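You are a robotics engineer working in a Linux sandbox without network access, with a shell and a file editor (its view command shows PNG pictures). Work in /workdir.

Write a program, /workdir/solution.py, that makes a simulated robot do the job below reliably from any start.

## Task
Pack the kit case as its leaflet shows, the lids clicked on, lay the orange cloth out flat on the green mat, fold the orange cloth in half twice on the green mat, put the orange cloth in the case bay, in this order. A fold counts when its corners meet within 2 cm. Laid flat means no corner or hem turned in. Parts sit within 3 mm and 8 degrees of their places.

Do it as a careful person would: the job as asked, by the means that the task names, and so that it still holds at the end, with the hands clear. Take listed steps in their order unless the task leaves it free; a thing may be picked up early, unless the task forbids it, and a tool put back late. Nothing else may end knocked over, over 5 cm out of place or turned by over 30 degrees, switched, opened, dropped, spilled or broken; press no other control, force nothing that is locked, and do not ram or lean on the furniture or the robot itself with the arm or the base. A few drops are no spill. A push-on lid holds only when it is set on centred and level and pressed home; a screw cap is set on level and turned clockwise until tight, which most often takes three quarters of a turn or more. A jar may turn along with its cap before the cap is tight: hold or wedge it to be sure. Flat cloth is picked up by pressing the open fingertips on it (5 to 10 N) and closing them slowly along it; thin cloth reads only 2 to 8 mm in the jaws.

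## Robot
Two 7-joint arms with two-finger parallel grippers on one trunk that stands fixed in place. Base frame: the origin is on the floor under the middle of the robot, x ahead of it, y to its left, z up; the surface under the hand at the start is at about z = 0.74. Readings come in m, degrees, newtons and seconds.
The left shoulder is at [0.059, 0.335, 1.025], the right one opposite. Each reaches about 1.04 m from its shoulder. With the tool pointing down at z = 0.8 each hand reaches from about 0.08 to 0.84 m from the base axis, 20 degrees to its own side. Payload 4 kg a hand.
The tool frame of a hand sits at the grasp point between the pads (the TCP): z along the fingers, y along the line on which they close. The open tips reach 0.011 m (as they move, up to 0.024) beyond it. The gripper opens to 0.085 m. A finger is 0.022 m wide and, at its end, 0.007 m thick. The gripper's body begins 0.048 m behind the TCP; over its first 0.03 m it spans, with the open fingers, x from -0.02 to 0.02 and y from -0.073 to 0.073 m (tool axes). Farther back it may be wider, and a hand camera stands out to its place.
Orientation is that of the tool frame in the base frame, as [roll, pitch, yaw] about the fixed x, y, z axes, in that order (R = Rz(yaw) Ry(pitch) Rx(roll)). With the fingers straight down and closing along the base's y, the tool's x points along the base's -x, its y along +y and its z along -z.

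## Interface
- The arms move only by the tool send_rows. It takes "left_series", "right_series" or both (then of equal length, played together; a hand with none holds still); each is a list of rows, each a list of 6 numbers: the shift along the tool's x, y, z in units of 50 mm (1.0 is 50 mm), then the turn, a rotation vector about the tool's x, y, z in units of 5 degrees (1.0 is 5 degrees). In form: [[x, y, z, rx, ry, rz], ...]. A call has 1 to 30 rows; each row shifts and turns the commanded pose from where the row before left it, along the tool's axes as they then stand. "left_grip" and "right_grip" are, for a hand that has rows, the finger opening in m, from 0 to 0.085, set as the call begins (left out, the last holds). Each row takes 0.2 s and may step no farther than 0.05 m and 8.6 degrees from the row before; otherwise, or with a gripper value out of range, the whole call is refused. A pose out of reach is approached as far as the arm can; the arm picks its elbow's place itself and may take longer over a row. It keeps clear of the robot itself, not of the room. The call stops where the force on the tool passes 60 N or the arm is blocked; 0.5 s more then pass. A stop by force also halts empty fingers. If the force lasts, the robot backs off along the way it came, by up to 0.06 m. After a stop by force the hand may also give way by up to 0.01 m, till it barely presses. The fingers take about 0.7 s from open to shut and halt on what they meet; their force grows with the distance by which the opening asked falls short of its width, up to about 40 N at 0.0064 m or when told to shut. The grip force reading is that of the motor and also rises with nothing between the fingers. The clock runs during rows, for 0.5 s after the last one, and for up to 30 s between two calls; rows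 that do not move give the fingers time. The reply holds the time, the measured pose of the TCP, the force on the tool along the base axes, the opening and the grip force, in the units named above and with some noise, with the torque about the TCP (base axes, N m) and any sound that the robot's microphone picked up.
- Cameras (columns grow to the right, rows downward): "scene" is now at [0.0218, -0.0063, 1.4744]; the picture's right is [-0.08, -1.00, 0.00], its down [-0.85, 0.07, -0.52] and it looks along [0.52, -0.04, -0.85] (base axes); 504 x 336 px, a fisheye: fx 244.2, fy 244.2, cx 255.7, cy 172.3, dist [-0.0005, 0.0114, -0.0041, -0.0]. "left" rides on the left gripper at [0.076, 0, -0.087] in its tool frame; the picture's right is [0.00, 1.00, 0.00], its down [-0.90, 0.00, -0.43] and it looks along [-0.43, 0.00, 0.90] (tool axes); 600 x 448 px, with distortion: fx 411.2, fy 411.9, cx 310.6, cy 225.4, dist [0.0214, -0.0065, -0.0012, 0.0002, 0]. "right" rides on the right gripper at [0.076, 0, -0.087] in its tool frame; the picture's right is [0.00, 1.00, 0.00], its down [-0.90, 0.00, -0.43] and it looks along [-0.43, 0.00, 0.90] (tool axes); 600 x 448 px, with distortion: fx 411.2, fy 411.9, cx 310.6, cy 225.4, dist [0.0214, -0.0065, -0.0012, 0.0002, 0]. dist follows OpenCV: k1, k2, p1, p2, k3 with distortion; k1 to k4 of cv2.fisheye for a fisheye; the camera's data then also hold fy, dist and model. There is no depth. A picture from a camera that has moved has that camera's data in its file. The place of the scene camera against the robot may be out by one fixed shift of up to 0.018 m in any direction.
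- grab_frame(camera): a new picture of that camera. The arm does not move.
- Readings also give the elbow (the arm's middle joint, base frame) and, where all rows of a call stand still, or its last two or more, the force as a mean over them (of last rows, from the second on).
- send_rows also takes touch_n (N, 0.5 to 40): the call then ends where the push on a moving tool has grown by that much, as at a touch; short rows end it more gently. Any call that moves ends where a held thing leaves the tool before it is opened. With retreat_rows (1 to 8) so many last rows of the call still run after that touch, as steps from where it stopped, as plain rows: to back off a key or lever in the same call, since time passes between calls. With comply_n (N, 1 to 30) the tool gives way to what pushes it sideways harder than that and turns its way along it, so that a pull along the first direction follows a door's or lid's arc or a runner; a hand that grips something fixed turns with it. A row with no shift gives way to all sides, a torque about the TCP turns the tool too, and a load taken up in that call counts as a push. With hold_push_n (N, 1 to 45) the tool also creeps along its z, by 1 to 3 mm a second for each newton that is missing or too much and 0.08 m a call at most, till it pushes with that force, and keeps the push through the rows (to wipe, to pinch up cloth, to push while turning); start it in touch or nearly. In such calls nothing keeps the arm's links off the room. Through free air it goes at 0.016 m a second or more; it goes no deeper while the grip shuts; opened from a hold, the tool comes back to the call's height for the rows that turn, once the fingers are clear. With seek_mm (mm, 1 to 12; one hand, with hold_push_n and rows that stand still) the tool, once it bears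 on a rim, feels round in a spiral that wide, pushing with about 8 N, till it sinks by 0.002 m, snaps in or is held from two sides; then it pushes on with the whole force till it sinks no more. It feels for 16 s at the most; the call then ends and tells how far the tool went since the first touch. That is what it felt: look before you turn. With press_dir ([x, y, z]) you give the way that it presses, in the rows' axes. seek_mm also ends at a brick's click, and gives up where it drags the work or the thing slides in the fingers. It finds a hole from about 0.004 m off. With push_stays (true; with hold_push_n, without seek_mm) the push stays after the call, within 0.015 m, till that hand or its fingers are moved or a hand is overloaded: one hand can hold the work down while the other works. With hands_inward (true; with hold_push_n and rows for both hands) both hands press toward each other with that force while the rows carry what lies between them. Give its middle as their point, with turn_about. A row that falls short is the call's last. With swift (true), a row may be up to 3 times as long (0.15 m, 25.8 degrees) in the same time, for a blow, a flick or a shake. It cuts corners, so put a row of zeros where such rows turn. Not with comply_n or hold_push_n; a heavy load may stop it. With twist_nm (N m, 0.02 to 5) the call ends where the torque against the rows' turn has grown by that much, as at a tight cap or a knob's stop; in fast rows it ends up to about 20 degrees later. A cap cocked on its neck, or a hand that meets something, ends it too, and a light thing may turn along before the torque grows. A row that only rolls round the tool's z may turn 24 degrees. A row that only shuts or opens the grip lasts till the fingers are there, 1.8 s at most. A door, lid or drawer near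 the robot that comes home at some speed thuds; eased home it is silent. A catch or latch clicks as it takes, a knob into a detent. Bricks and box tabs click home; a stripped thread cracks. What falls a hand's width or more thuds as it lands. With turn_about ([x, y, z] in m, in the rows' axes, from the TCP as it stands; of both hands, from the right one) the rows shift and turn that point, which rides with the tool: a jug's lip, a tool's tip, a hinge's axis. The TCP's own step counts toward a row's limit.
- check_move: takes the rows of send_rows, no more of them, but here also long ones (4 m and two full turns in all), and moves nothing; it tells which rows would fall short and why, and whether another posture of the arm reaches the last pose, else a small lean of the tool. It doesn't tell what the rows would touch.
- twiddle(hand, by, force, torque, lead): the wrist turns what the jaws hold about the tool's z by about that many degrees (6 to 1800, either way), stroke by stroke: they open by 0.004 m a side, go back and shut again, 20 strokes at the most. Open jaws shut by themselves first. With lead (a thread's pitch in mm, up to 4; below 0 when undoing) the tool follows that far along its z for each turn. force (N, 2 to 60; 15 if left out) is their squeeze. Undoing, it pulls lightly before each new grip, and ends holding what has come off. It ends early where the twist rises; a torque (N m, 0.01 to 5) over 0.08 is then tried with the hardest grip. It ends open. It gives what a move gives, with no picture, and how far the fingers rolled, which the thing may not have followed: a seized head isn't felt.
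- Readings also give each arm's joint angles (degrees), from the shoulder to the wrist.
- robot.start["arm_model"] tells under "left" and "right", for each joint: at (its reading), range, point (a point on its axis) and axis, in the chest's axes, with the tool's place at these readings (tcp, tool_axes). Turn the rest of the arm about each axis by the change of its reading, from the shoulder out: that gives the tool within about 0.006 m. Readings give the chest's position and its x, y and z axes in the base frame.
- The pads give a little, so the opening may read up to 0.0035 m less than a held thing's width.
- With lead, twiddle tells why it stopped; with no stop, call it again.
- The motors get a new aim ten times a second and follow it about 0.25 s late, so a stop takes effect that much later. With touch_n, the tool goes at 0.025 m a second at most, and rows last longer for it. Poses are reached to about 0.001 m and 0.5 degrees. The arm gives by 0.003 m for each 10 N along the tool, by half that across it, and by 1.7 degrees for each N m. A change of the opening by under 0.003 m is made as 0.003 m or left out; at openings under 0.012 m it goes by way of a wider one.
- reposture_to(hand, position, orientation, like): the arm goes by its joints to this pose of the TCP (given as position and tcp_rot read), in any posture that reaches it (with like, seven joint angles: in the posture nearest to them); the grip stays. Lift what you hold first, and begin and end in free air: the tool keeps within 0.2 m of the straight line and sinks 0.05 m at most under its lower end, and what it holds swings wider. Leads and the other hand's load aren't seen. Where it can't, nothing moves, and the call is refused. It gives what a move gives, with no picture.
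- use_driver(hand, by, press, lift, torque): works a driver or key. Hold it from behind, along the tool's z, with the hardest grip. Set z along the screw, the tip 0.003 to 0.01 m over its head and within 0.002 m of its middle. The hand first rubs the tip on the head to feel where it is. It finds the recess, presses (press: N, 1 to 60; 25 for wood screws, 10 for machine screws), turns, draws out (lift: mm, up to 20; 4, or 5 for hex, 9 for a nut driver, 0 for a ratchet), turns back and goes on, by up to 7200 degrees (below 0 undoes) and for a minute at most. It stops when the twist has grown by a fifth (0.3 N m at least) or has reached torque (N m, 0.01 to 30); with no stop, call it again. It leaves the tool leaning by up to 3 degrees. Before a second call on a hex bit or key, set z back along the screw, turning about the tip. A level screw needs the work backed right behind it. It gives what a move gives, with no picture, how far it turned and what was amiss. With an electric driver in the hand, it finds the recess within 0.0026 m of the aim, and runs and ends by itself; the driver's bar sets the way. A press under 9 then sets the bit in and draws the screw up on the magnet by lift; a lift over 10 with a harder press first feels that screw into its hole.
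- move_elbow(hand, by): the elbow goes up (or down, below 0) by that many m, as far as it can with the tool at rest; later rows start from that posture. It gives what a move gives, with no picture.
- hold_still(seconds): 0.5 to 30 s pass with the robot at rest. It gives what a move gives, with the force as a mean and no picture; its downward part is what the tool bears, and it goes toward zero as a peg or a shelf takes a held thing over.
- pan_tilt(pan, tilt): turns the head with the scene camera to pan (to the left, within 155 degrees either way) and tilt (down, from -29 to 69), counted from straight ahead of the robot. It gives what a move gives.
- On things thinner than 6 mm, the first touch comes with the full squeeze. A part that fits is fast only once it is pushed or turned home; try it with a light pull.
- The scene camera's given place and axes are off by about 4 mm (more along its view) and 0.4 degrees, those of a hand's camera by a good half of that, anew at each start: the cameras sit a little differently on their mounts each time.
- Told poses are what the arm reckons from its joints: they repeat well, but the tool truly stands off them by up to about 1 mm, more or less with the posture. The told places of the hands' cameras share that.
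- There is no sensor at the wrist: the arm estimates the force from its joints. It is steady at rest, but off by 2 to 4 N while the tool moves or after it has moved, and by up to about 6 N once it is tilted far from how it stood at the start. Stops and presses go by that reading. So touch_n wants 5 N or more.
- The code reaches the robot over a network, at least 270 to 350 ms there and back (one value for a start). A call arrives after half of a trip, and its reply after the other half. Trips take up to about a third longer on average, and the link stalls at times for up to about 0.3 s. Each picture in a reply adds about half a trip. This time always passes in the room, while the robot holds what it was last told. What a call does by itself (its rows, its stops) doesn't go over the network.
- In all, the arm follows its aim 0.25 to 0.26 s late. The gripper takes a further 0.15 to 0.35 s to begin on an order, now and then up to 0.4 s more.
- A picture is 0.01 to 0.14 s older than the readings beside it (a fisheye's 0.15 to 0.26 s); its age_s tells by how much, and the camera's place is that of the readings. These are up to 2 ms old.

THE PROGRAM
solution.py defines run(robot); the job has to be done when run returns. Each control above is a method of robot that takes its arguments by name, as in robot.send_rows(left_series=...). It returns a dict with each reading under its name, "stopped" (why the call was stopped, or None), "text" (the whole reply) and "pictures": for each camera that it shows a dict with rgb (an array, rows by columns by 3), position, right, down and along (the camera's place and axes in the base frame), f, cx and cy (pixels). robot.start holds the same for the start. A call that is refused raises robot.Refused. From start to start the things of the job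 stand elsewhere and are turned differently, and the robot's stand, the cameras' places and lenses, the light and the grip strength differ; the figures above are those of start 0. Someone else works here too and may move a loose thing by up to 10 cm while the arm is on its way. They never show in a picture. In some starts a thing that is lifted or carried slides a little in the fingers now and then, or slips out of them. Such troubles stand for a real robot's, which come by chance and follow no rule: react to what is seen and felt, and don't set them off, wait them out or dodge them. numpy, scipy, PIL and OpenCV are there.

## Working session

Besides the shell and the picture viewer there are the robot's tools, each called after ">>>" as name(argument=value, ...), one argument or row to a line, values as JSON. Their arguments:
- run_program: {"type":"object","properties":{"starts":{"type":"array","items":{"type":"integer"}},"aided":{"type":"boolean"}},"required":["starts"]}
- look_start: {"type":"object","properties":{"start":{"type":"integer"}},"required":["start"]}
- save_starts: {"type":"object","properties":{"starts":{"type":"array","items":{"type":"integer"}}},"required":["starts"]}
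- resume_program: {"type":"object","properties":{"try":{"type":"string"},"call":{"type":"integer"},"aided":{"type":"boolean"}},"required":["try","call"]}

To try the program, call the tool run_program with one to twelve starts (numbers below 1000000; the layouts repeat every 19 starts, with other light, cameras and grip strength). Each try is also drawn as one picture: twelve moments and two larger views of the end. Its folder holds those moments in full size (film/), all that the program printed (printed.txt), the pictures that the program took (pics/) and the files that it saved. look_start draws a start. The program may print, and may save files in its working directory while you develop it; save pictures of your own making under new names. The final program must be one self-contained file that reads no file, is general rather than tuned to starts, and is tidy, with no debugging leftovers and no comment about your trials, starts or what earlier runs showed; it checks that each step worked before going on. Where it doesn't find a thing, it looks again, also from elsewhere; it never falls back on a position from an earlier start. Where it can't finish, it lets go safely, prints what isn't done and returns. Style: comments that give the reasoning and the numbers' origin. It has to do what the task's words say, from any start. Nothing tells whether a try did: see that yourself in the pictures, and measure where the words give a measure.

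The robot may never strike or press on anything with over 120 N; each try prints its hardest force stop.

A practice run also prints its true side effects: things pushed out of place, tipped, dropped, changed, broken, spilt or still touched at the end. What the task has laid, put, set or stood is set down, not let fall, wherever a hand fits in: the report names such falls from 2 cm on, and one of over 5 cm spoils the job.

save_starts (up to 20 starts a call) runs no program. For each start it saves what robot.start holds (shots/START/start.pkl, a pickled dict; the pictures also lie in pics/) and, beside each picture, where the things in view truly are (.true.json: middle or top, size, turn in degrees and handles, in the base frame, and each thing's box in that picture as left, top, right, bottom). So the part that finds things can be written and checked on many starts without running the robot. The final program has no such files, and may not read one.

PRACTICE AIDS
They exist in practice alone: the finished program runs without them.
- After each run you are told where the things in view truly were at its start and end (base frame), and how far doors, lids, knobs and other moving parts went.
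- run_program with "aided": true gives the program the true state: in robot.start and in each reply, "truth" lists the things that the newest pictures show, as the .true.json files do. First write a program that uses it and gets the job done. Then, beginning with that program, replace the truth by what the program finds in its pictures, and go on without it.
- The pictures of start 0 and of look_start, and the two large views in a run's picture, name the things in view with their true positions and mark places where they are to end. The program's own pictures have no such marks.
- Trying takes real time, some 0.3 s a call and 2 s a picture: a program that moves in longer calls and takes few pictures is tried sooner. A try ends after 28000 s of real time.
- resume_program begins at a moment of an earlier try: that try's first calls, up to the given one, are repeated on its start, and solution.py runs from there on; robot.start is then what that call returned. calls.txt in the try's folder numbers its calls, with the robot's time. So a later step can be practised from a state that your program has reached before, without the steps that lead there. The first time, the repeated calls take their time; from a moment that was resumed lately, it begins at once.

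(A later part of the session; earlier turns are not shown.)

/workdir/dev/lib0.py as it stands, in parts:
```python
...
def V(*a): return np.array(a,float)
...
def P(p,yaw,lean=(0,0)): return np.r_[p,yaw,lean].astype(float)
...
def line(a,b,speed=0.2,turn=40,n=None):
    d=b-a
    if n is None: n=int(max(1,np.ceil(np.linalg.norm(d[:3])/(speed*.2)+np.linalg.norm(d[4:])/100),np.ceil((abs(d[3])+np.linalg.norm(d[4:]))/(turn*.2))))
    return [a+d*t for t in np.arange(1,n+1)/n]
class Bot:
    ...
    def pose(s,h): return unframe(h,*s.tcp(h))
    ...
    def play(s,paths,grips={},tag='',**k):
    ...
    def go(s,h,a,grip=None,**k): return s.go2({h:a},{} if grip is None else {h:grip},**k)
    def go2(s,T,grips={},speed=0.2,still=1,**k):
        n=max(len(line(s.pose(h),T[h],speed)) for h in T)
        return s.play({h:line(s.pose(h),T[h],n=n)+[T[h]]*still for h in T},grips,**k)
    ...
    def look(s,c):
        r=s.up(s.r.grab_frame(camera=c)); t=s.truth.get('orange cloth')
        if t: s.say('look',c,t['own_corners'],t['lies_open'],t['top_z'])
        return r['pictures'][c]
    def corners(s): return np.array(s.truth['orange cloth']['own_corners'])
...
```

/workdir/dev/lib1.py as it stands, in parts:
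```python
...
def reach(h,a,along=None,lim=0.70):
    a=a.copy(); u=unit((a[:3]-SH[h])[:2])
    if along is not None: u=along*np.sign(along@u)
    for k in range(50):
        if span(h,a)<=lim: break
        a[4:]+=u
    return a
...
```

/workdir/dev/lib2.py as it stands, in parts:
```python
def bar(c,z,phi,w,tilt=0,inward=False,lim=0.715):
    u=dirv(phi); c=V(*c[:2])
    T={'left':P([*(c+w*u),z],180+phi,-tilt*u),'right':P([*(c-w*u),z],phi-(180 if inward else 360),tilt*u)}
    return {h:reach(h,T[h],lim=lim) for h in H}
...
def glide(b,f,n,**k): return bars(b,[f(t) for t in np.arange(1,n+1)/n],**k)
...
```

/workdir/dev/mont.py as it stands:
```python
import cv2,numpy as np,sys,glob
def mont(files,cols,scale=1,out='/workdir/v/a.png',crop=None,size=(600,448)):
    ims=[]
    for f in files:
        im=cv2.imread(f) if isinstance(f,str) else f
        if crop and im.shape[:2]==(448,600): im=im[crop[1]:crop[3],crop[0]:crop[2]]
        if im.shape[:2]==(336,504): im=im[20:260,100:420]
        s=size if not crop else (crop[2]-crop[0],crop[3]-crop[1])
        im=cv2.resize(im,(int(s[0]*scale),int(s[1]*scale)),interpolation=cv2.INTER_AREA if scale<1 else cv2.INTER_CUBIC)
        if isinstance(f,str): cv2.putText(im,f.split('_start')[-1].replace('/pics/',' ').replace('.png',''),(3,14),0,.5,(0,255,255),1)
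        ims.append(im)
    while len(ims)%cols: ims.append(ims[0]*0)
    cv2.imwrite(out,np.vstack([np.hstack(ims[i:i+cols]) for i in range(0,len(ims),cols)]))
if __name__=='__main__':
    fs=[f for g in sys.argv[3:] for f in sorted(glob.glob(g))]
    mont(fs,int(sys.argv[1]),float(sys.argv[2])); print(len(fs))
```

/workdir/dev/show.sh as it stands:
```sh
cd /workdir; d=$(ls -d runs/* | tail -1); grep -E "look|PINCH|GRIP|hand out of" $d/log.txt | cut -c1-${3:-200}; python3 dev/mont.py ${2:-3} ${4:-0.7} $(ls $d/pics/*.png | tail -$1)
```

View /workdir/v/a.png

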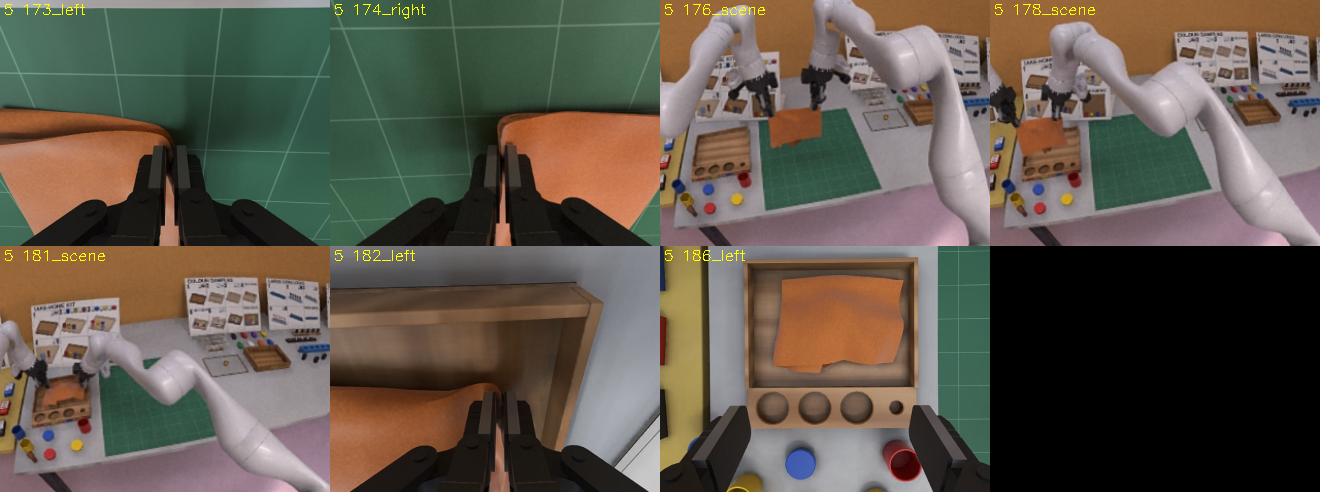

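```bash
cd /workdir/dev
cat > x15.py <<'EOF'
def run(robot):
    b=Bot(robot); b.look('right'); b.look('scene'); bay=V(*b.truth['case bay']['top'])
    C=b.corners(); xf=0.668; y=C[:,1].mean()+0.0875; w=0.0675
    def B(x,y,z,lx=0,lim=0.72,tilt=6):
        T=bar(V(x,y),z,90,w,tilt,lim=2)
        for h in H: T[h][4]+=lx
        return {h:reach(h,T[h],lim=lim) for h in H}
    b.go2(bar(V(xf,y),0.92,90,w+0.04,10),speed=0.22,still=0)
    bite,op=0.034,0.040; x=xf-bite+op/2
    b.go2(B(x,y,0.81,-2),{h:op for h in H},still=0); b.go2(B(x,y,0.76,-2),speed=0.12)
    for h in H: b.go(h,B(x,y,0.73,-2)[h],touch_n=5,speed=0.025,still=0)
    b.play({h:[b.pose(h)]*3 for h in H},hold_push_n=7,tag='PINCH'); b.look('right')
    for g in (0.032,0.024,0.016,0.008,0):
        b.play({h:[b.pose(h)+V(-0.004,0,0,0,0,0)] for h in H},{h:g for h in H},tag='PINCH')
        if g==0.016: b.look('right')
    b.go2({h:b.pose(h)+np.r_[0,0,0.015,0,0,0] for h in H},speed=0.03,tag='GRIP')
    b.look('left'); b.look('right')
    b.go2(B(xf,y,0.96),speed=0.15,still=0,tag='GRIP'); b.look('scene')
    b.go2(B(xf-0.1,y,0.96),speed=0.15,still=3); b.look('scene')
EOF
cat lib0.py lib1.py lib2.py x15.py > ../solution.py; sed -i 's/| cut -c1/| sed -E "s,q \\[[^]]*\\],," | cut -c1/' show.sh
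```

```text
(no output)
```

>>> resume_program(
  try="016_start5",
  call=114,
  aided=true,
)

```text
start 5: the program ran to its end; ended at 254 s after 22 calls; force stops 0; side effects: hk cloth is still touched; picture: runs/020_start5/film.png
truly, at the start (base frame, m): red parts pot middle [0.583, 0.152, 0.761], turned -104.0 degrees; yellow parts pot middle [0.534, 0.376, 0.761], turned -85.0 degrees; blue parts pot middle [0.524, 0.077, 0.761], turned -17.0 degrees; dark pusher middle [0.479, 0.346, 0.768], turned 2.0 degrees; red pot lid middle [0.492, 0.286, 0.748], turned -84.0 degrees; yellow pot lid middle [0.511, 0.185, 0.748], turned -67.0 degrees; blue pot lid middle [0.573, 0.296, 0.748], turned 71.0 degrees; orange cloth middle [0.77, -0.131, 0.759], its own corners [[0.653, -0.098, 0.761], [0.715, -0.222, 0.741], [0.755, -0.194, 0.741], [0.842, -0.07, 0.741]], 27% lying open; green mat top [0.685, -0.115, 0.74], turned -90.0 degrees; case bay top [0.771, 0.25, 0.746], turned -90.0 degrees; black lock pack middle [0.645, 0.52, 0.748], turned -86.0 degrees; kit case middle [0.745, 0.25, 0.755], turned -90.0 degrees; red lock pack middle [0.755, 0.52, 0.748], turned -93.0 degrees; brown mailer right inner wall middle [0.705, 0.621, 0.741], turned to 0.0 degrees (shut 90.0, open 0.0); brown mailer right wall top middle [0.705, 0.655, 0.741], turned to 0.0 degrees (shut 90.0, open 0.0); brown mailer right front ear middle [0.618, 0.7, 0.741], turned to -0.0 degrees (shut 90.0, open 0.0)
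truly, at the end (base frame, m): red parts pot middle [0.583, 0.152, 0.761], turned -104.0 degrees; yellow parts pot middle [0.534, 0.376, 0.761], turned -85.0 degrees; blue parts pot middle [0.731, 0.32, 0.767], turned -100.0 degrees; dark pusher middle [0.479, 0.346, 0.768], turned 2.0 degrees; red pot lid middle [0.492, 0.286, 0.748], turned -84.0 degrees; yellow pot lid middle [0.511, 0.185, 0.748], turned -67.0 degrees; blue pot lid middle [0.573, 0.296, 0.748], turned 71.0 degrees; orange cloth middle [0.568, -0.06, 0.919], its own corners [[0.576, -0.135, 0.853], [0.556, -0.136, 0.856], [0.551, -0.143, 0.865], [0.585, -0.139, 0.861]], 6% lying open; green mat top [0.685, -0.115, 0.74], turned -90.0 degrees; case bay top [0.771, 0.25, 0.746], turned -90.0 degrees; kit case middle [0.745, 0.25, 0.755], turned -90.0 degrees
truly, parts that move: brown mailer right inner wall turns from 90 (shut) to 0 (open) degrees: 0 at the start, 0 to 0 on the way, 0 at the end; brown mailer right wall top turns from 90 (shut) to 0 (open) degrees: 0 at the start, 0 to 0 on the way, 0 at the end; brown mailer right front ear turns from 90 (shut) to 0 (open) degrees: -0 at the start, -0 to -0 on the way, -0 at the end
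```

```bash
sh /workdir/dev/show.sh 6 3 200 0.6
```

```text
look right [[0.542, -0.134, 0.741], [0.54, -0.142, 0.755], [0.542, -0.142, 0.759], [0.556, -0.143, 0.741]] 0.26 0.764
look scene [[0.542, -0.134, 0.741], [0.54, -0.142, 0.755], [0.542, -0.142, 0.759], [0.556, -0.143, 0.741]] 0.26 0.764
PINCH l [0.6551 0.014  0.7401] [270.  -2.  -6.] F [0.5, 0.0, 6.5] w 0.0408 1.8  t 236.9 33 
PINCH r [ 0.6546 -0.1193  0.742 ] [-270.   -2.    6.] F [2.1, -2.3, 6.2] w 0.0405 0.5  t 236.9 33 
look right [[0.542, -0.134, 0.741], [0.54, -0.142, 0.755], [0.543, -0.142, 0.759], [0.556, -0.143, 0.741]] 0.26 0.762
PINCH l [0.6511 0.0141 0.7414] [270.  -2.  -6.] F [0.9, 0.8, 9.3] w 0.0328 1.5  t 239.0 42 
PINCH r [ 0.6507 -0.1197  0.7431] [-270.   -2.    6.] F [1.7, -3.3, 9.2] w 0.0307 2.0  t 239.0 42 
PINCH l [0.6476 0.0138 0.742 ] [270.  -2.  -6.] F [-1.3, 2.1, 10.3] w 0.0235 1.4  t 240.5 48 
PINCH r [ 0.6468 -0.1194  0.7438] [-270.   -2.    6.] F [1.5, -2.2, 9.8] w 0.022 1.8  t 240.5 48 
PINCH l [0.6441 0.0133 0.7425] [270.  -2.  -6.] F [-1.0, 1.7, 12.1] w 0.0155 3.5  t 242.1 56 
PINCH r [ 0.6428 -0.1194  0.7443] [-270.   -2.    6.] F [0.4, -2.2, 8.9] w 0.0165 1.9  t 242.1 56 
look right [[0.543, -0.134, 0.741], [0.541, -0.142, 0.754], [0.543, -0.142, 0.759], [0.557, -0.143, 0.741]] 0.24 0.769
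PINCH l [0.6422 0.0126 0.7429] [270.  -2.  -6.] F [2.7, 0.4, 11.0] w 0.0095 9.1  t 244.2 67 
PINCH r [ 0.6417 -0.1196  0.7447] [-270.   -1.    6.] F [4.3, -2.8, 8.3] w 0.0112 8.7  t 244.2 67 
PINCH l [0.6379 0.0124 0.7428] [270.  -2.  -6.] F [3.4, -1.5, 11.5] w 0.0053 11.2  t 245.7 74 
PINCH r [ 0.6376 -0.1192  0.7465] [-270.   -2.    6.] F [3.9, -3.3, 11.0] w 0.0085 19.8  t 245.7 74 
GRIP l [0.6344 0.0139 0.7478] [270.  -2.  -6.] F [1.6, -0.4, -1.4] w 0.004 19.8  t 247.4 81 
GRIP r [ 0.6337 -0.1198  0.7537] [-270.   -2.    6.] F [1.8, -1.8, 0.0] w 0.0047 19.9  t 247.4 81 
look left [[0.54, -0.137, 0.741], [0.54, -0.144, 0.754], [0.543, -0.145, 0.759], [0.556, -0.146, 0.741]] 0.22 0.777
look right [[0.54, -0.137, 0.741], [0.54, -0.144, 0.754], [0.543, -0.145, 0.759], [0.556, -0.146, 0.741]] 0.22 0.777
GRIP l [0.6683 0.0158 0.9598] [270.   1.  -6.] F [1.3, -2.0, -2.2] w 0.004 19.7  t 250.9 97 
GRIP r [ 0.6675 -0.1198  0.9609] [-270.    0.    6.] F [0.0, -1.2, -1.6] w 0.0047 19.6  t 250.9 97 
look scene [[0.67, -0.134, 0.854], [0.65, -0.135, 0.858], [0.646, -0.142, 0.867], [0.681, -0.138, 0.862]] 0.06 0.989
look scene [[0.567, -0.135, 0.853], [0.547, -0.136, 0.857], [0.543, -0.143, 0.867], [0.578, -0.139, 0.86]] 0.07 0.989
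6
```

View /workdir/v/a.png

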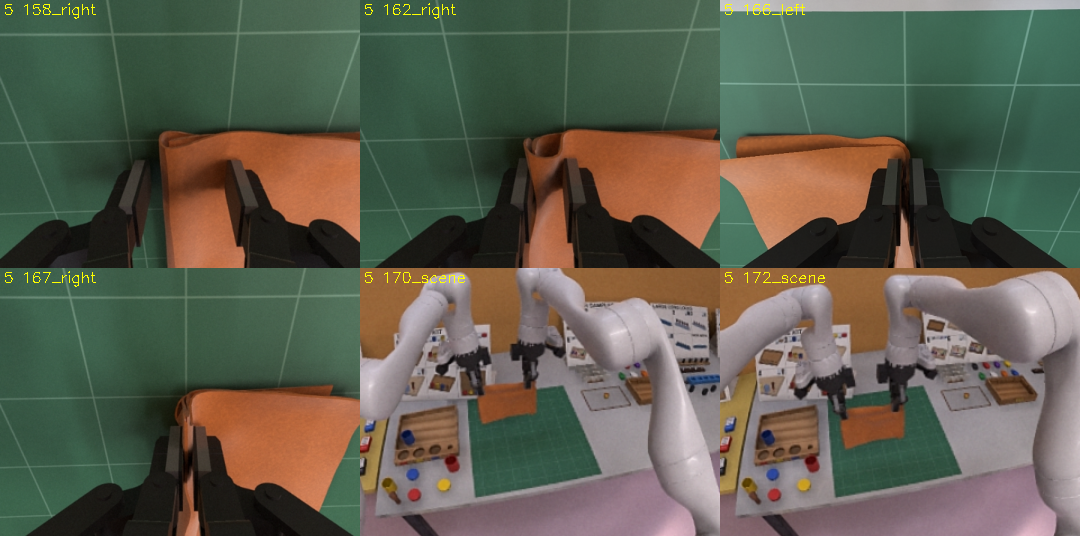

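```bash
cd /workdir/dev
tail -1 ../runs/020*/calls.txt
cat > x16.py <<'EOF'
def run(robot):
    b=Bot(robot); b.look('scene'); bay=V(*b.truth['case bay']['top'])
    w=0.0675
    def B(x,y,z,lx=0,lim=0.72,tilt=6):
        T=bar(V(x,y),z,90,w,tilt,lim=2)
        for h in H: T[h][4]+=lx
        return {h:reach(h,T[h],lim=lim) for h in H}
    x0=bay[0]-0.086+0.012; x1=bay[0]+0.086-0.045; y=bay[1]-0.015
    b.go2(B(x0,y,0.94),speed=0.15,still=3); b.look('scene')
    b.go2(B(x0,y,0.86),speed=0.1)
    glide(b,lambda t:B(x0+(x1-x0)*t,y,0.757+0.103*(1-t)**0.9),12); b.look('scene'); b.look('right')
    b.play({h:[b.pose(h)]*2 for h in H},{h:0.03 for h in H},tag='GRIP');b.look('right')
    b.go2({h:reach(h,b.pose(h)+np.r_[0.01,0,0.07,0,0,0],lim=0.72) for h in H},speed=0.1,still=0);b.look('right')
    b.go2({'right':P([0.5,-0.2,1.0],-180),'left':reach('left',P([bay[0]-0.08,bay[1],0.95],180,(25,0)))},{h:0.085 for h in H}); b.look('left')
EOF
cat lib0.py lib1.py lib2.py x16.py > ../solution.py
```

```text
136 254.0 s grab_frame
```

>>> resume_program(
  try="020_start5",
  call=136,
  aided=true,
)

```text
start 5: the program ran to its end; ended at 276 s after 13 calls; force stops 0; side effects: none; picture: runs/021_start5/film.png
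truly, at the start (base frame, m): red parts pot middle [0.583, 0.152, 0.761], turned -104.0 degrees; yellow parts pot middle [0.534, 0.376, 0.761], turned -85.0 degrees; blue parts pot middle [0.524, 0.077, 0.761], turned -17.0 degrees; dark pusher middle [0.479, 0.346, 0.768], turned 2.0 degrees; red pot lid middle [0.492, 0.286, 0.748], turned -84.0 degrees; yellow pot lid middle [0.511, 0.185, 0.748], turned -67.0 degrees; blue pot lid middle [0.573, 0.296, 0.748], turned 71.0 degrees; orange cloth middle [0.77, -0.131, 0.759], its own corners [[0.653, -0.098, 0.761], [0.715, -0.222, 0.741], [0.755, -0.194, 0.741], [0.842, -0.07, 0.741]], 27% lying open; green mat top [0.685, -0.115, 0.74], turned -90.0 degrees; case bay top [0.771, 0.25, 0.746], turned -90.0 degrees; black lock pack middle [0.645, 0.52, 0.748], turned -86.0 degrees; kit case middle [0.745, 0.25, 0.755], turned -90.0 degrees; red lock pack middle [0.755, 0.52, 0.748], turned -93.0 degrees; brown mailer right inner wall middle [0.705, 0.621, 0.741], turned to 0.0 degrees (shut 90.0, open 0.0); brown mailer right wall top middle [0.705, 0.655, 0.741], turned to 0.0 degrees (shut 90.0, open 0.0); brown mailer right front ear middle [0.618, 0.7, 0.741], turned to -0.0 degrees (shut 90.0, open 0.0)
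truly, at the end (base frame, m): red parts pot middle [0.583, 0.152, 0.761], turned -104.0 degrees; yellow parts pot middle [0.534, 0.376, 0.761], turned -85.0 degrees; blue parts pot middle [0.731, 0.32, 0.767], turned -100.0 degrees; dark pusher middle [0.479, 0.346, 0.768], turned 2.0 degrees; red pot lid middle [0.492, 0.286, 0.748], turned -84.0 degrees; yellow pot lid middle [0.511, 0.185, 0.748], turned -67.0 degrees; blue pot lid middle [0.573, 0.296, 0.748], turned 71.0 degrees; orange cloth middle [0.783, 0.228, 0.754], its own corners [[0.73, 0.153, 0.747], [0.72, 0.149, 0.762], [0.718, 0.151, 0.765], [0.774, 0.155, 0.747]], 24% lying open; green mat top [0.685, -0.115, 0.74], turned -90.0 degrees; case bay top [0.771, 0.25, 0.746], turned -90.0 degrees; kit case middle [0.745, 0.25, 0.755], turned -90.0 degrees; black lock pack middle [0.645, 0.52, 0.748], turned -86.0 degrees; red lock pack middle [0.755, 0.52, 0.748], turned -93.0 degrees; kit leaflet middle [1.032, 0.172, 0.873], turned -102.0 degrees; blue lock pack middle [0.865, 0.52, 0.748], turned -88.0 degrees; brown mailer right inner wall middle [0.705, 0.621, 0.741], turned to 0.0 degrees (shut 90.0, open 0.0)
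truly, parts that move: brown mailer right inner wall turns from 90 (shut) to 0 (open) degrees: 0 at the start, 0 to 0 on the way, 0 at the end; brown mailer right wall top turns from 90 (shut) to 0 (open) degrees: 0 at the start, 0 to 0 on the way, 0 at the end; brown mailer right front ear turns from 90 (shut) to 0 (open) degrees: -0 at the start, -0 to -0 on the way, -0 at the end; brown mailer right back ear turns from 90 (shut) to 0 (open) degrees: 0 at the start, 0 to 0 on the way, 0 at the end
```

```bash
sh /workdir/dev/show.sh 6 3 200 0.6
```

```text
look scene [[0.57, -0.135, 0.853], [0.55, -0.136, 0.857], [0.547, -0.143, 0.866], [0.58, -0.139, 0.861]] 0.06 0.989
look scene [[0.704, 0.16, 0.836], [0.686, 0.157, 0.839], [0.678, 0.154, 0.845], [0.709, 0.16, 0.844]] 0.07 0.971
look scene [[0.73, 0.153, 0.747], [0.722, 0.148, 0.762], [0.721, 0.147, 0.765], [0.774, 0.155, 0.747]] 0.19 0.792
look right [[0.73, 0.153, 0.747], [0.722, 0.148, 0.762], [0.722, 0.147, 0.765], [0.774, 0.155, 0.747]] 0.19 0.792
GRIP l [0.8127 0.3045 0.758 ] [270.   6.  -6.] F [0.9, 0.1, -1.7] w 0.03 0.0  t 268.1 80 
GRIP r [0.8115 0.1704 0.7627] [-270.   26.   23.] F [1.7, -4.9, 0.4] w 0.0305 0.2  t 268.1 80 
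look right [[0.73, 0.153, 0.747], [0.719, 0.149, 0.762], [0.715, 0.152, 0.764], [0.774, 0.155, 0.747]] 0.21 0.791
look right [[0.73, 0.153, 0.747], [0.72, 0.149, 0.762], [0.718, 0.151, 0.765], [0.774, 0.155, 0.747]] 0.24 0.791
look left [[0.73, 0.153, 0.747], [0.72, 0.149, 0.762], [0.718, 0.151, 0.765], [0.774, 0.155, 0.747]] 0.24 0.791
6
```

View /workdir/v/a.png

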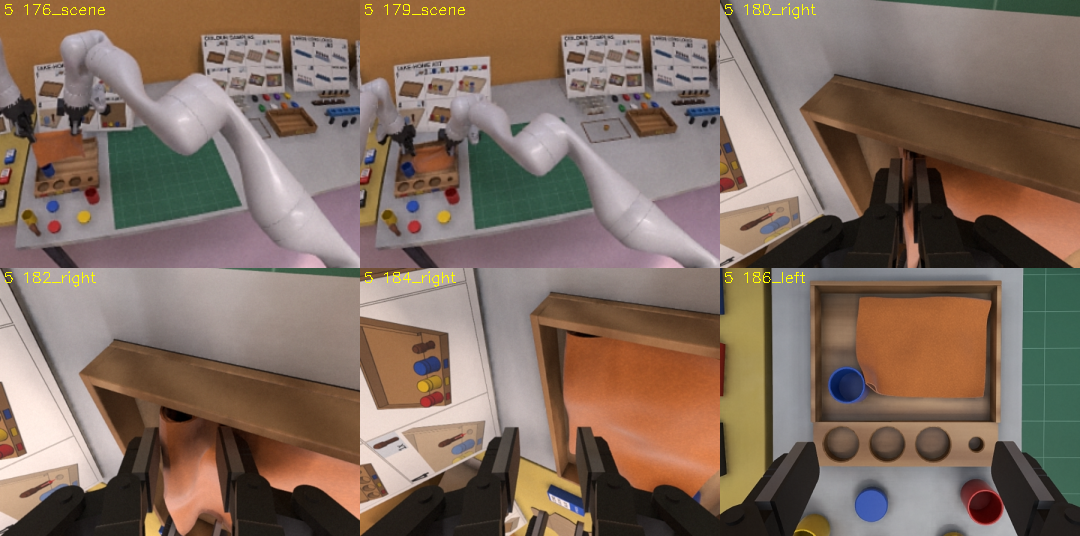

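```bash
cd /workdir
cat > dev/heaps.py <<'EOF'
import json,pickle,numpy as np,cv2,sys
sys.path.insert(0,'/workdir/dev')
def proj(c,p):
    d=np.atleast_2d(p)-np.array(c['position']);q=np.stack([d@c['right'],d@c['down'],d@c['along']],1)
    K=np.array([[c['f'],0,c['cx']],[0,c['fy'],c['cy']],[0,0,1.]])
    return cv2.projectPoints(q,np.zeros(3),np.zeros(3),K,np.array(c['dist'],float))[0][:,0]
ims=[]
for n in range(19):
    s=pickle.load(open(f'/workdir/shots/{n}/start.pkl','rb'));c=s['pictures']['right']
    j=json.load(open(f'/workdir/shots/{n}/pics/000_scene.true.json'));T={t['name']:t for t in (j if isinstance(j,list) else j['things'])}
    t=T['orange cloth'];m=t['centre'];N=260
    gx,gy=np.meshgrid(np.linspace(.16,-.16,N),np.linspace(.16,-.16,N),indexing='ij')
    p=np.stack([m[0]+gx.ravel(),m[1]+gy.ravel(),0*gx.ravel()+.748],1);uv=proj(c,p).reshape(N,N,2).astype('f4')
    im=cv2.remap(c['rgb'][...,::-1].copy(),uv[...,0],uv[...,1],cv2.INTER_LINEAR)
    for k,q in enumerate(t['own_corners']):
        u=(int((.16-(q[1]-m[1]))/.32*N),int((.16-(q[0]-m[0]))/.32*N));cv2.circle(im,u,3,(255,255,0),1);cv2.putText(im,f'{k}:{(q[2]-.74)*1000:.0f}',(u[0]+4,u[1]+10),0,.35,(255,255,255),1)
    cv2.putText(im,str(n),(3,14),0,.5,(0,255,255),1);ims.append(im)
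ims.append(im*0)
cv2.imwrite('/workdir/v/a.png',np.vstack([np.hstack(ims[i:i+5]) for i in range(0,20,5)]))
EOF
python3 dev/heaps.py
```

```text
(no output)
```

View /workdir/v/a.png

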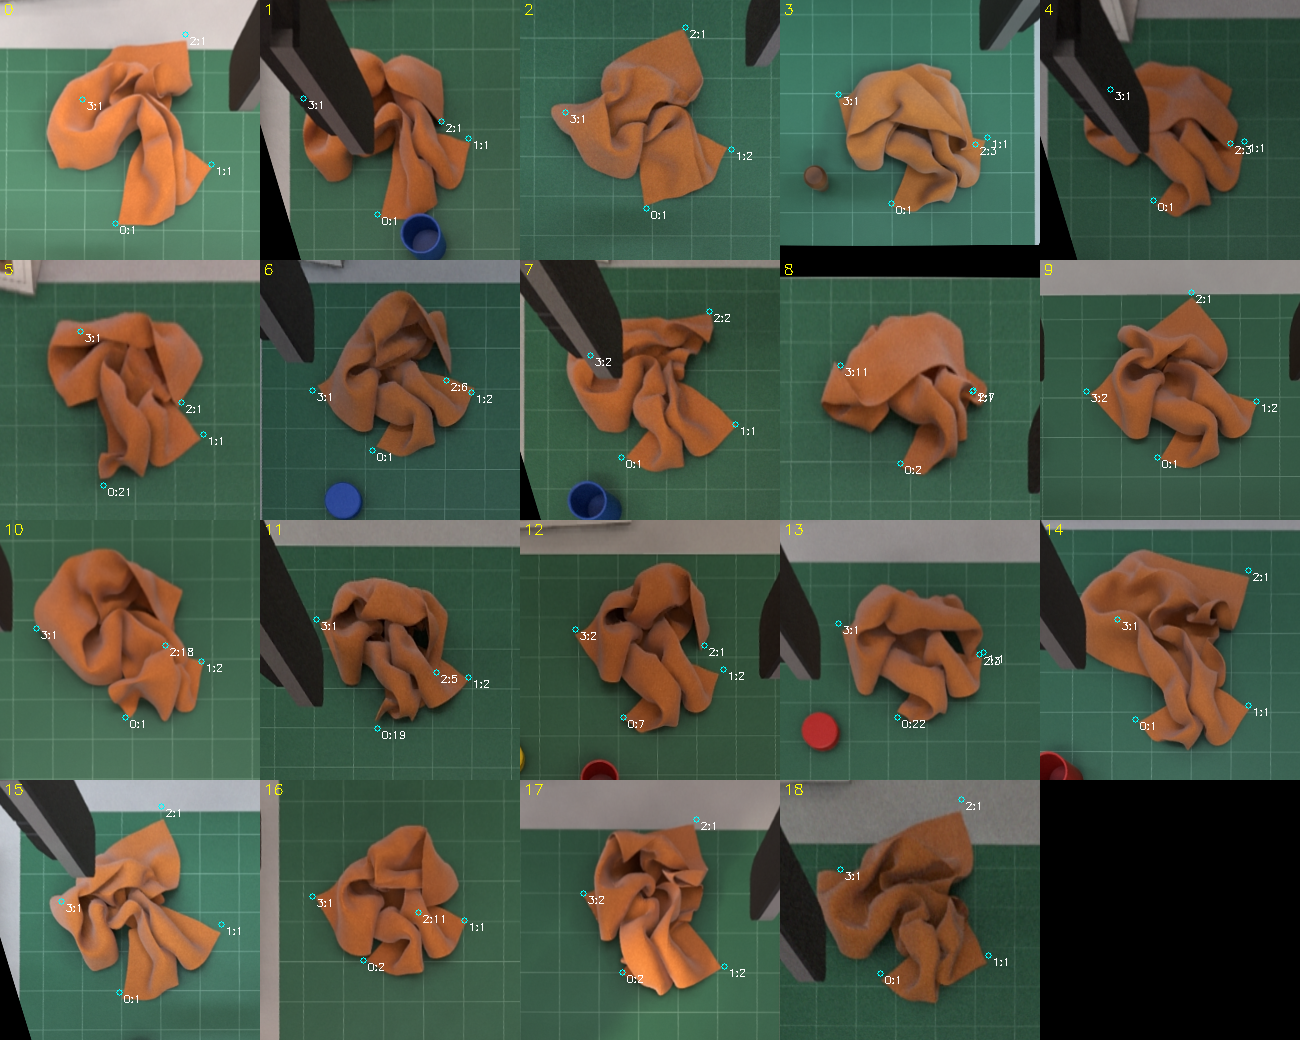

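```bash
cd /workdir
cat > dev/vw.py <<'EOF'
import json,pickle,numpy as np,cv2
def load(f):
    f=f.replace('.png','');c=json.load(open(f+'.json'));c['rgb']=cv2.imread(f+'.png')[...,::-1].copy();return c
def proj(c,p):
    d=np.atleast_2d(p)-np.array(c['position']);q=np.stack([d@c['right'],d@c['down'],d@c['along']],1)
    K=np.array([[c['f'],0,c['cx']],[0,c['fy'],c['cy']],[0,0,1.]])
    if c.get('model')=='fisheye': return cv2.fisheye.projectPoints(q[None],np.zeros(3),np.zeros(3),K,np.array(c['dist'],float))[0][0]
    return cv2.projectPoints(q,np.zeros(3),np.zeros(3),K,np.array(c['dist'],float))[0][:,0]
def top(c,m,hx,hy,z,res):
    gx,gy=np.meshgrid(np.arange(hx,-hx,-res),np.arange(hy,-hy,-res),indexing='ij')
    p=np.stack([m[0]+gx.ravel(),m[1]+gy.ravel(),0*gx.ravel()+z],1);uv=proj(c,p).reshape(*gx.shape,2).astype('f4')
    return cv2.remap(c['rgb'][...,::-1].copy(),uv[...,0],uv[...,1],cv2.INTER_CUBIC)
EOF
python3 - <<'EOF'
import sys;sys.path.insert(0,'/workdir/dev')
from vw import *
c=load('/workdir/runs/019_start5/pics/186_left');print({k:v for k,v in c.items() if k!='rgb'})
im=top(c,(0.745,0.25),.14,.14,0.77,0.00035)
for k in range(-14,15,2):
    u=int((.14-k/100)/.00035);cv2.line(im,(u,790),(u,800),(0,0,255));cv2.putText(im,str(k),(u-8,786),0,.4,(0,0,255));cv2.line(im,(0,u),(10,u),(0,0,255));cv2.putText(im,str(k),(12,u+4),0,.4,(0,0,255))
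s=pickle.load(open('/workdir/shots/0/start.pkl','rb'));l=s['pictures']['left']['rgb'][::-1,::-1,::-1]
l=np.vstack([l,np.zeros((im.shape[0]-448,600,3),'u1')])
cv2.imwrite('/workdir/v/a.png',np.hstack([im,l]))
j=json.load(open('/workdir/shots/0/pics/000_left.true.json'))
for t in (j if isinstance(j,list) else j['things']):
    if t['name'] in('kit case','red parts pot','dark pusher','red pot lid','case bay'):print(t)
EOF
```

```text
{'position': [0.7122, 0.2504, 1.0831], 'right': [-0.0032, -1.0, -0.0041], 'down': [-1.0, 0.0032, 0.0038], 'along': [-0.0038, 0.0042, -1.0], 'f': 411.2, 'cx': 310.6, 'cy': 225.4, 'fy': 411.9, 'dist': [0.0214, -0.0065, -0.0012, 0.0002, 0], 'model': 'radial', 'age_s': 0.03}
{'name': 'red parts pot', 'centre': [0.435, 0.073, 0.761], 'size': [0.044, 0.044, 0.042], 'yaw': -96.0, 'tilt': 0, 'foot_top_z': [0.74, 0.782], 'box': [46, 16, 137, 88]}
{'name': 'dark pusher', 'centre': [0.341, 0.055, 0.768], 'size': [0.024, 0.024, 0.056], 'yaw': -179.0, 'tilt': 0, 'foot_top_z': [0.74, 0.796]}
{'name': 'red pot lid', 'centre': [0.346, 0.214, 0.748], 'size': [0.044, 0.044, 0.016], 'yaw': 1.0, 'tilt': 0, 'foot_top_z': [0.74, 0.756]}
{'name': 'case bay', 'top': [0.621, 0.15, 0.746], 'size': [0.228, 0.172], 'yaw': -90.0}
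{'name': 'kit case', 'centre': [0.595, 0.15, 0.755], 'size': [0.24, 0.236, 0.03], 'yaw': -90.0, 'tilt': 0, 'foot_top_z': [0.74, 0.77], 'box': [50, 105, 363, 356]}
```

View /workdir/v/a.png

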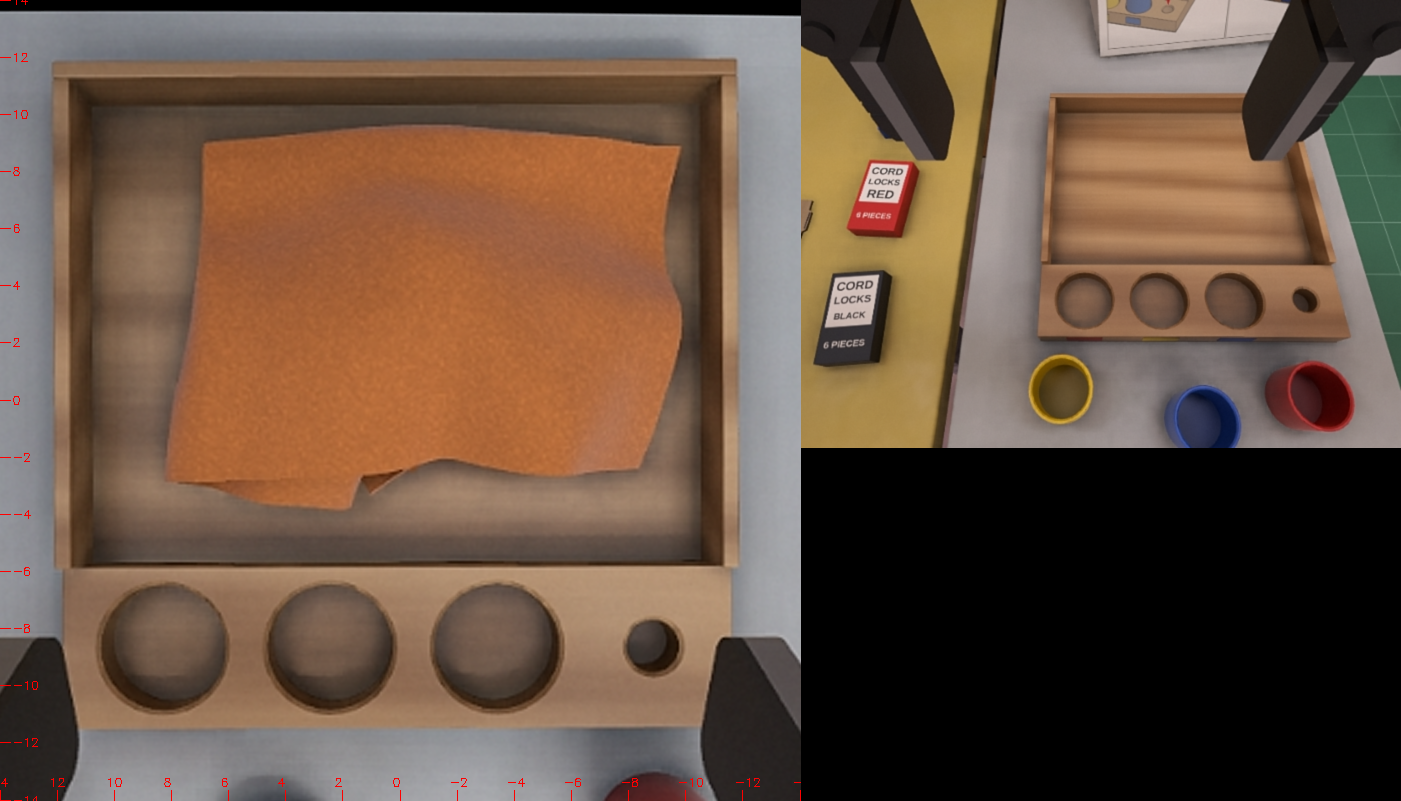

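```bash
cd /workdir
python3 - <<'EOF'
import sys;sys.path.insert(0,'/workdir/dev')
from vw import *
import collections
S=collections.defaultdict(list)
for n in range(19):
  s=pickle.load(open(f'/workdir/shots/{n}/start.pkl','rb'))
  T={}
  for cam in('scene','left','right'):
    j=json.load(open(f'/workdir/shots/{n}/pics/000_{cam}.true.json'));T.update({t['name']:t for t in (j if isinstance(j,list) else j['things'])})
  for cam in('left','right','scene'):
    c=s['pictures'][cam];im=cv2.blur(c['rgb'].astype('f4'),(3,3))
    P={k:[*t['centre'][:2],t['foot_top_z'][1]] for k,t in T.items() if 'lid' in k and 'pot' in k or 'pusher' in k}
    cs=np.array(T['kit case']['centre']);m=np.array(T['green mat']['top'])
    P.update({'cloth':T['orange cloth']['centre'],'case':cs+[-.089,.054,.007],'bay':cs+[.02,0,-.009],'table':cs+[-.14,.145,-.015],'table2':m+[0,.225,0],'mat':m+[-.02,-.18,0]})
    for k,p in P.items():
        if cam=='scene' and k not in('cloth','mat','bay'):continue
        u,v=proj(c,np.array(p,float))[0].astype(int)
        if 5<u<595 and 5<v<(270 if cam!='scene' else 330):
            x=im[v,u];h=cv2.cvtColor(x[None,None]/255,cv2.COLOR_RGB2HSV)[0,0];S[k+('_s' if cam=='scene' else '')].append([(h[0]+60)%360-60,h[1],h[2]])
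for k,v in S.items():
    v=np.array(v);print(k,len(v),'H',np.percentile(v[:,0],[0,10,50,90,100]).round(),'S',np.percentile(v[:,1],[0,10,50,100]).round(2),'V',np.percentile(v[:,2],[0,50,100]).round(2))
EOF
```

```text
case 15 H [21. 22. 25. 26. 26.] S [0.39 0.44 0.51 0.6 ] V [0.4  0.48 0.67]
bay 7 H [24. 26. 27. 29. 29.] S [0.4  0.43 0.48 0.57] V [0.55 0.58 0.82]
table 17 H [ 14.  16.  28. 232. 260.] S [0.01 0.03 0.11 0.99] V [0.35 0.51 0.62]
table2 25 H [ 12.  15.  28. 220. 265.] S [0.02 0.03 0.07 0.21] V [0.47 0.57 0.82]
mat 17 H [137. 141. 146. 157. 160.] S [0.31 0.32 0.39 0.44] V [0.3  0.38 0.53]
cloth_s 19 H [15. 18. 20. 22. 23.] S [0.2  0.52 0.65 0.8 ] V [0.17 0.41 0.83]
bay_s 19 H [25. 26. 28. 29. 30.] S [0.41 0.44 0.52 0.55] V [0.47 0.59 0.8 ]
mat_s 19 H [135. 139. 145. 154. 156.] S [0.33 0.36 0.4  0.45] V [0.25 0.33 0.52]
dark pusher 15 H [11. 12. 16. 19. 20.] S [0.32 0.36 0.45 0.56] V [0.28 0.36 0.47]
red pot lid 13 H [-4. -3. -0.  1.  2.] S [0.6  0.62 0.67 0.76] V [0.53 0.64 0.77]
yellow pot lid 13 H [41. 42. 44. 47. 48.] S [0.67 0.69 0.76 0.85] V [0.68 0.73 0.94]
blue pot lid 11 H [222. 224. 225. 227. 227.] S [0.53 0.54 0.65 0.69] V [0.52 0.57 0.66]
cloth 4 H [20. 20. 22. 24. 24.] S [0.51 0.53 0.59 0.68] V [0.33 0.47 0.83]
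```

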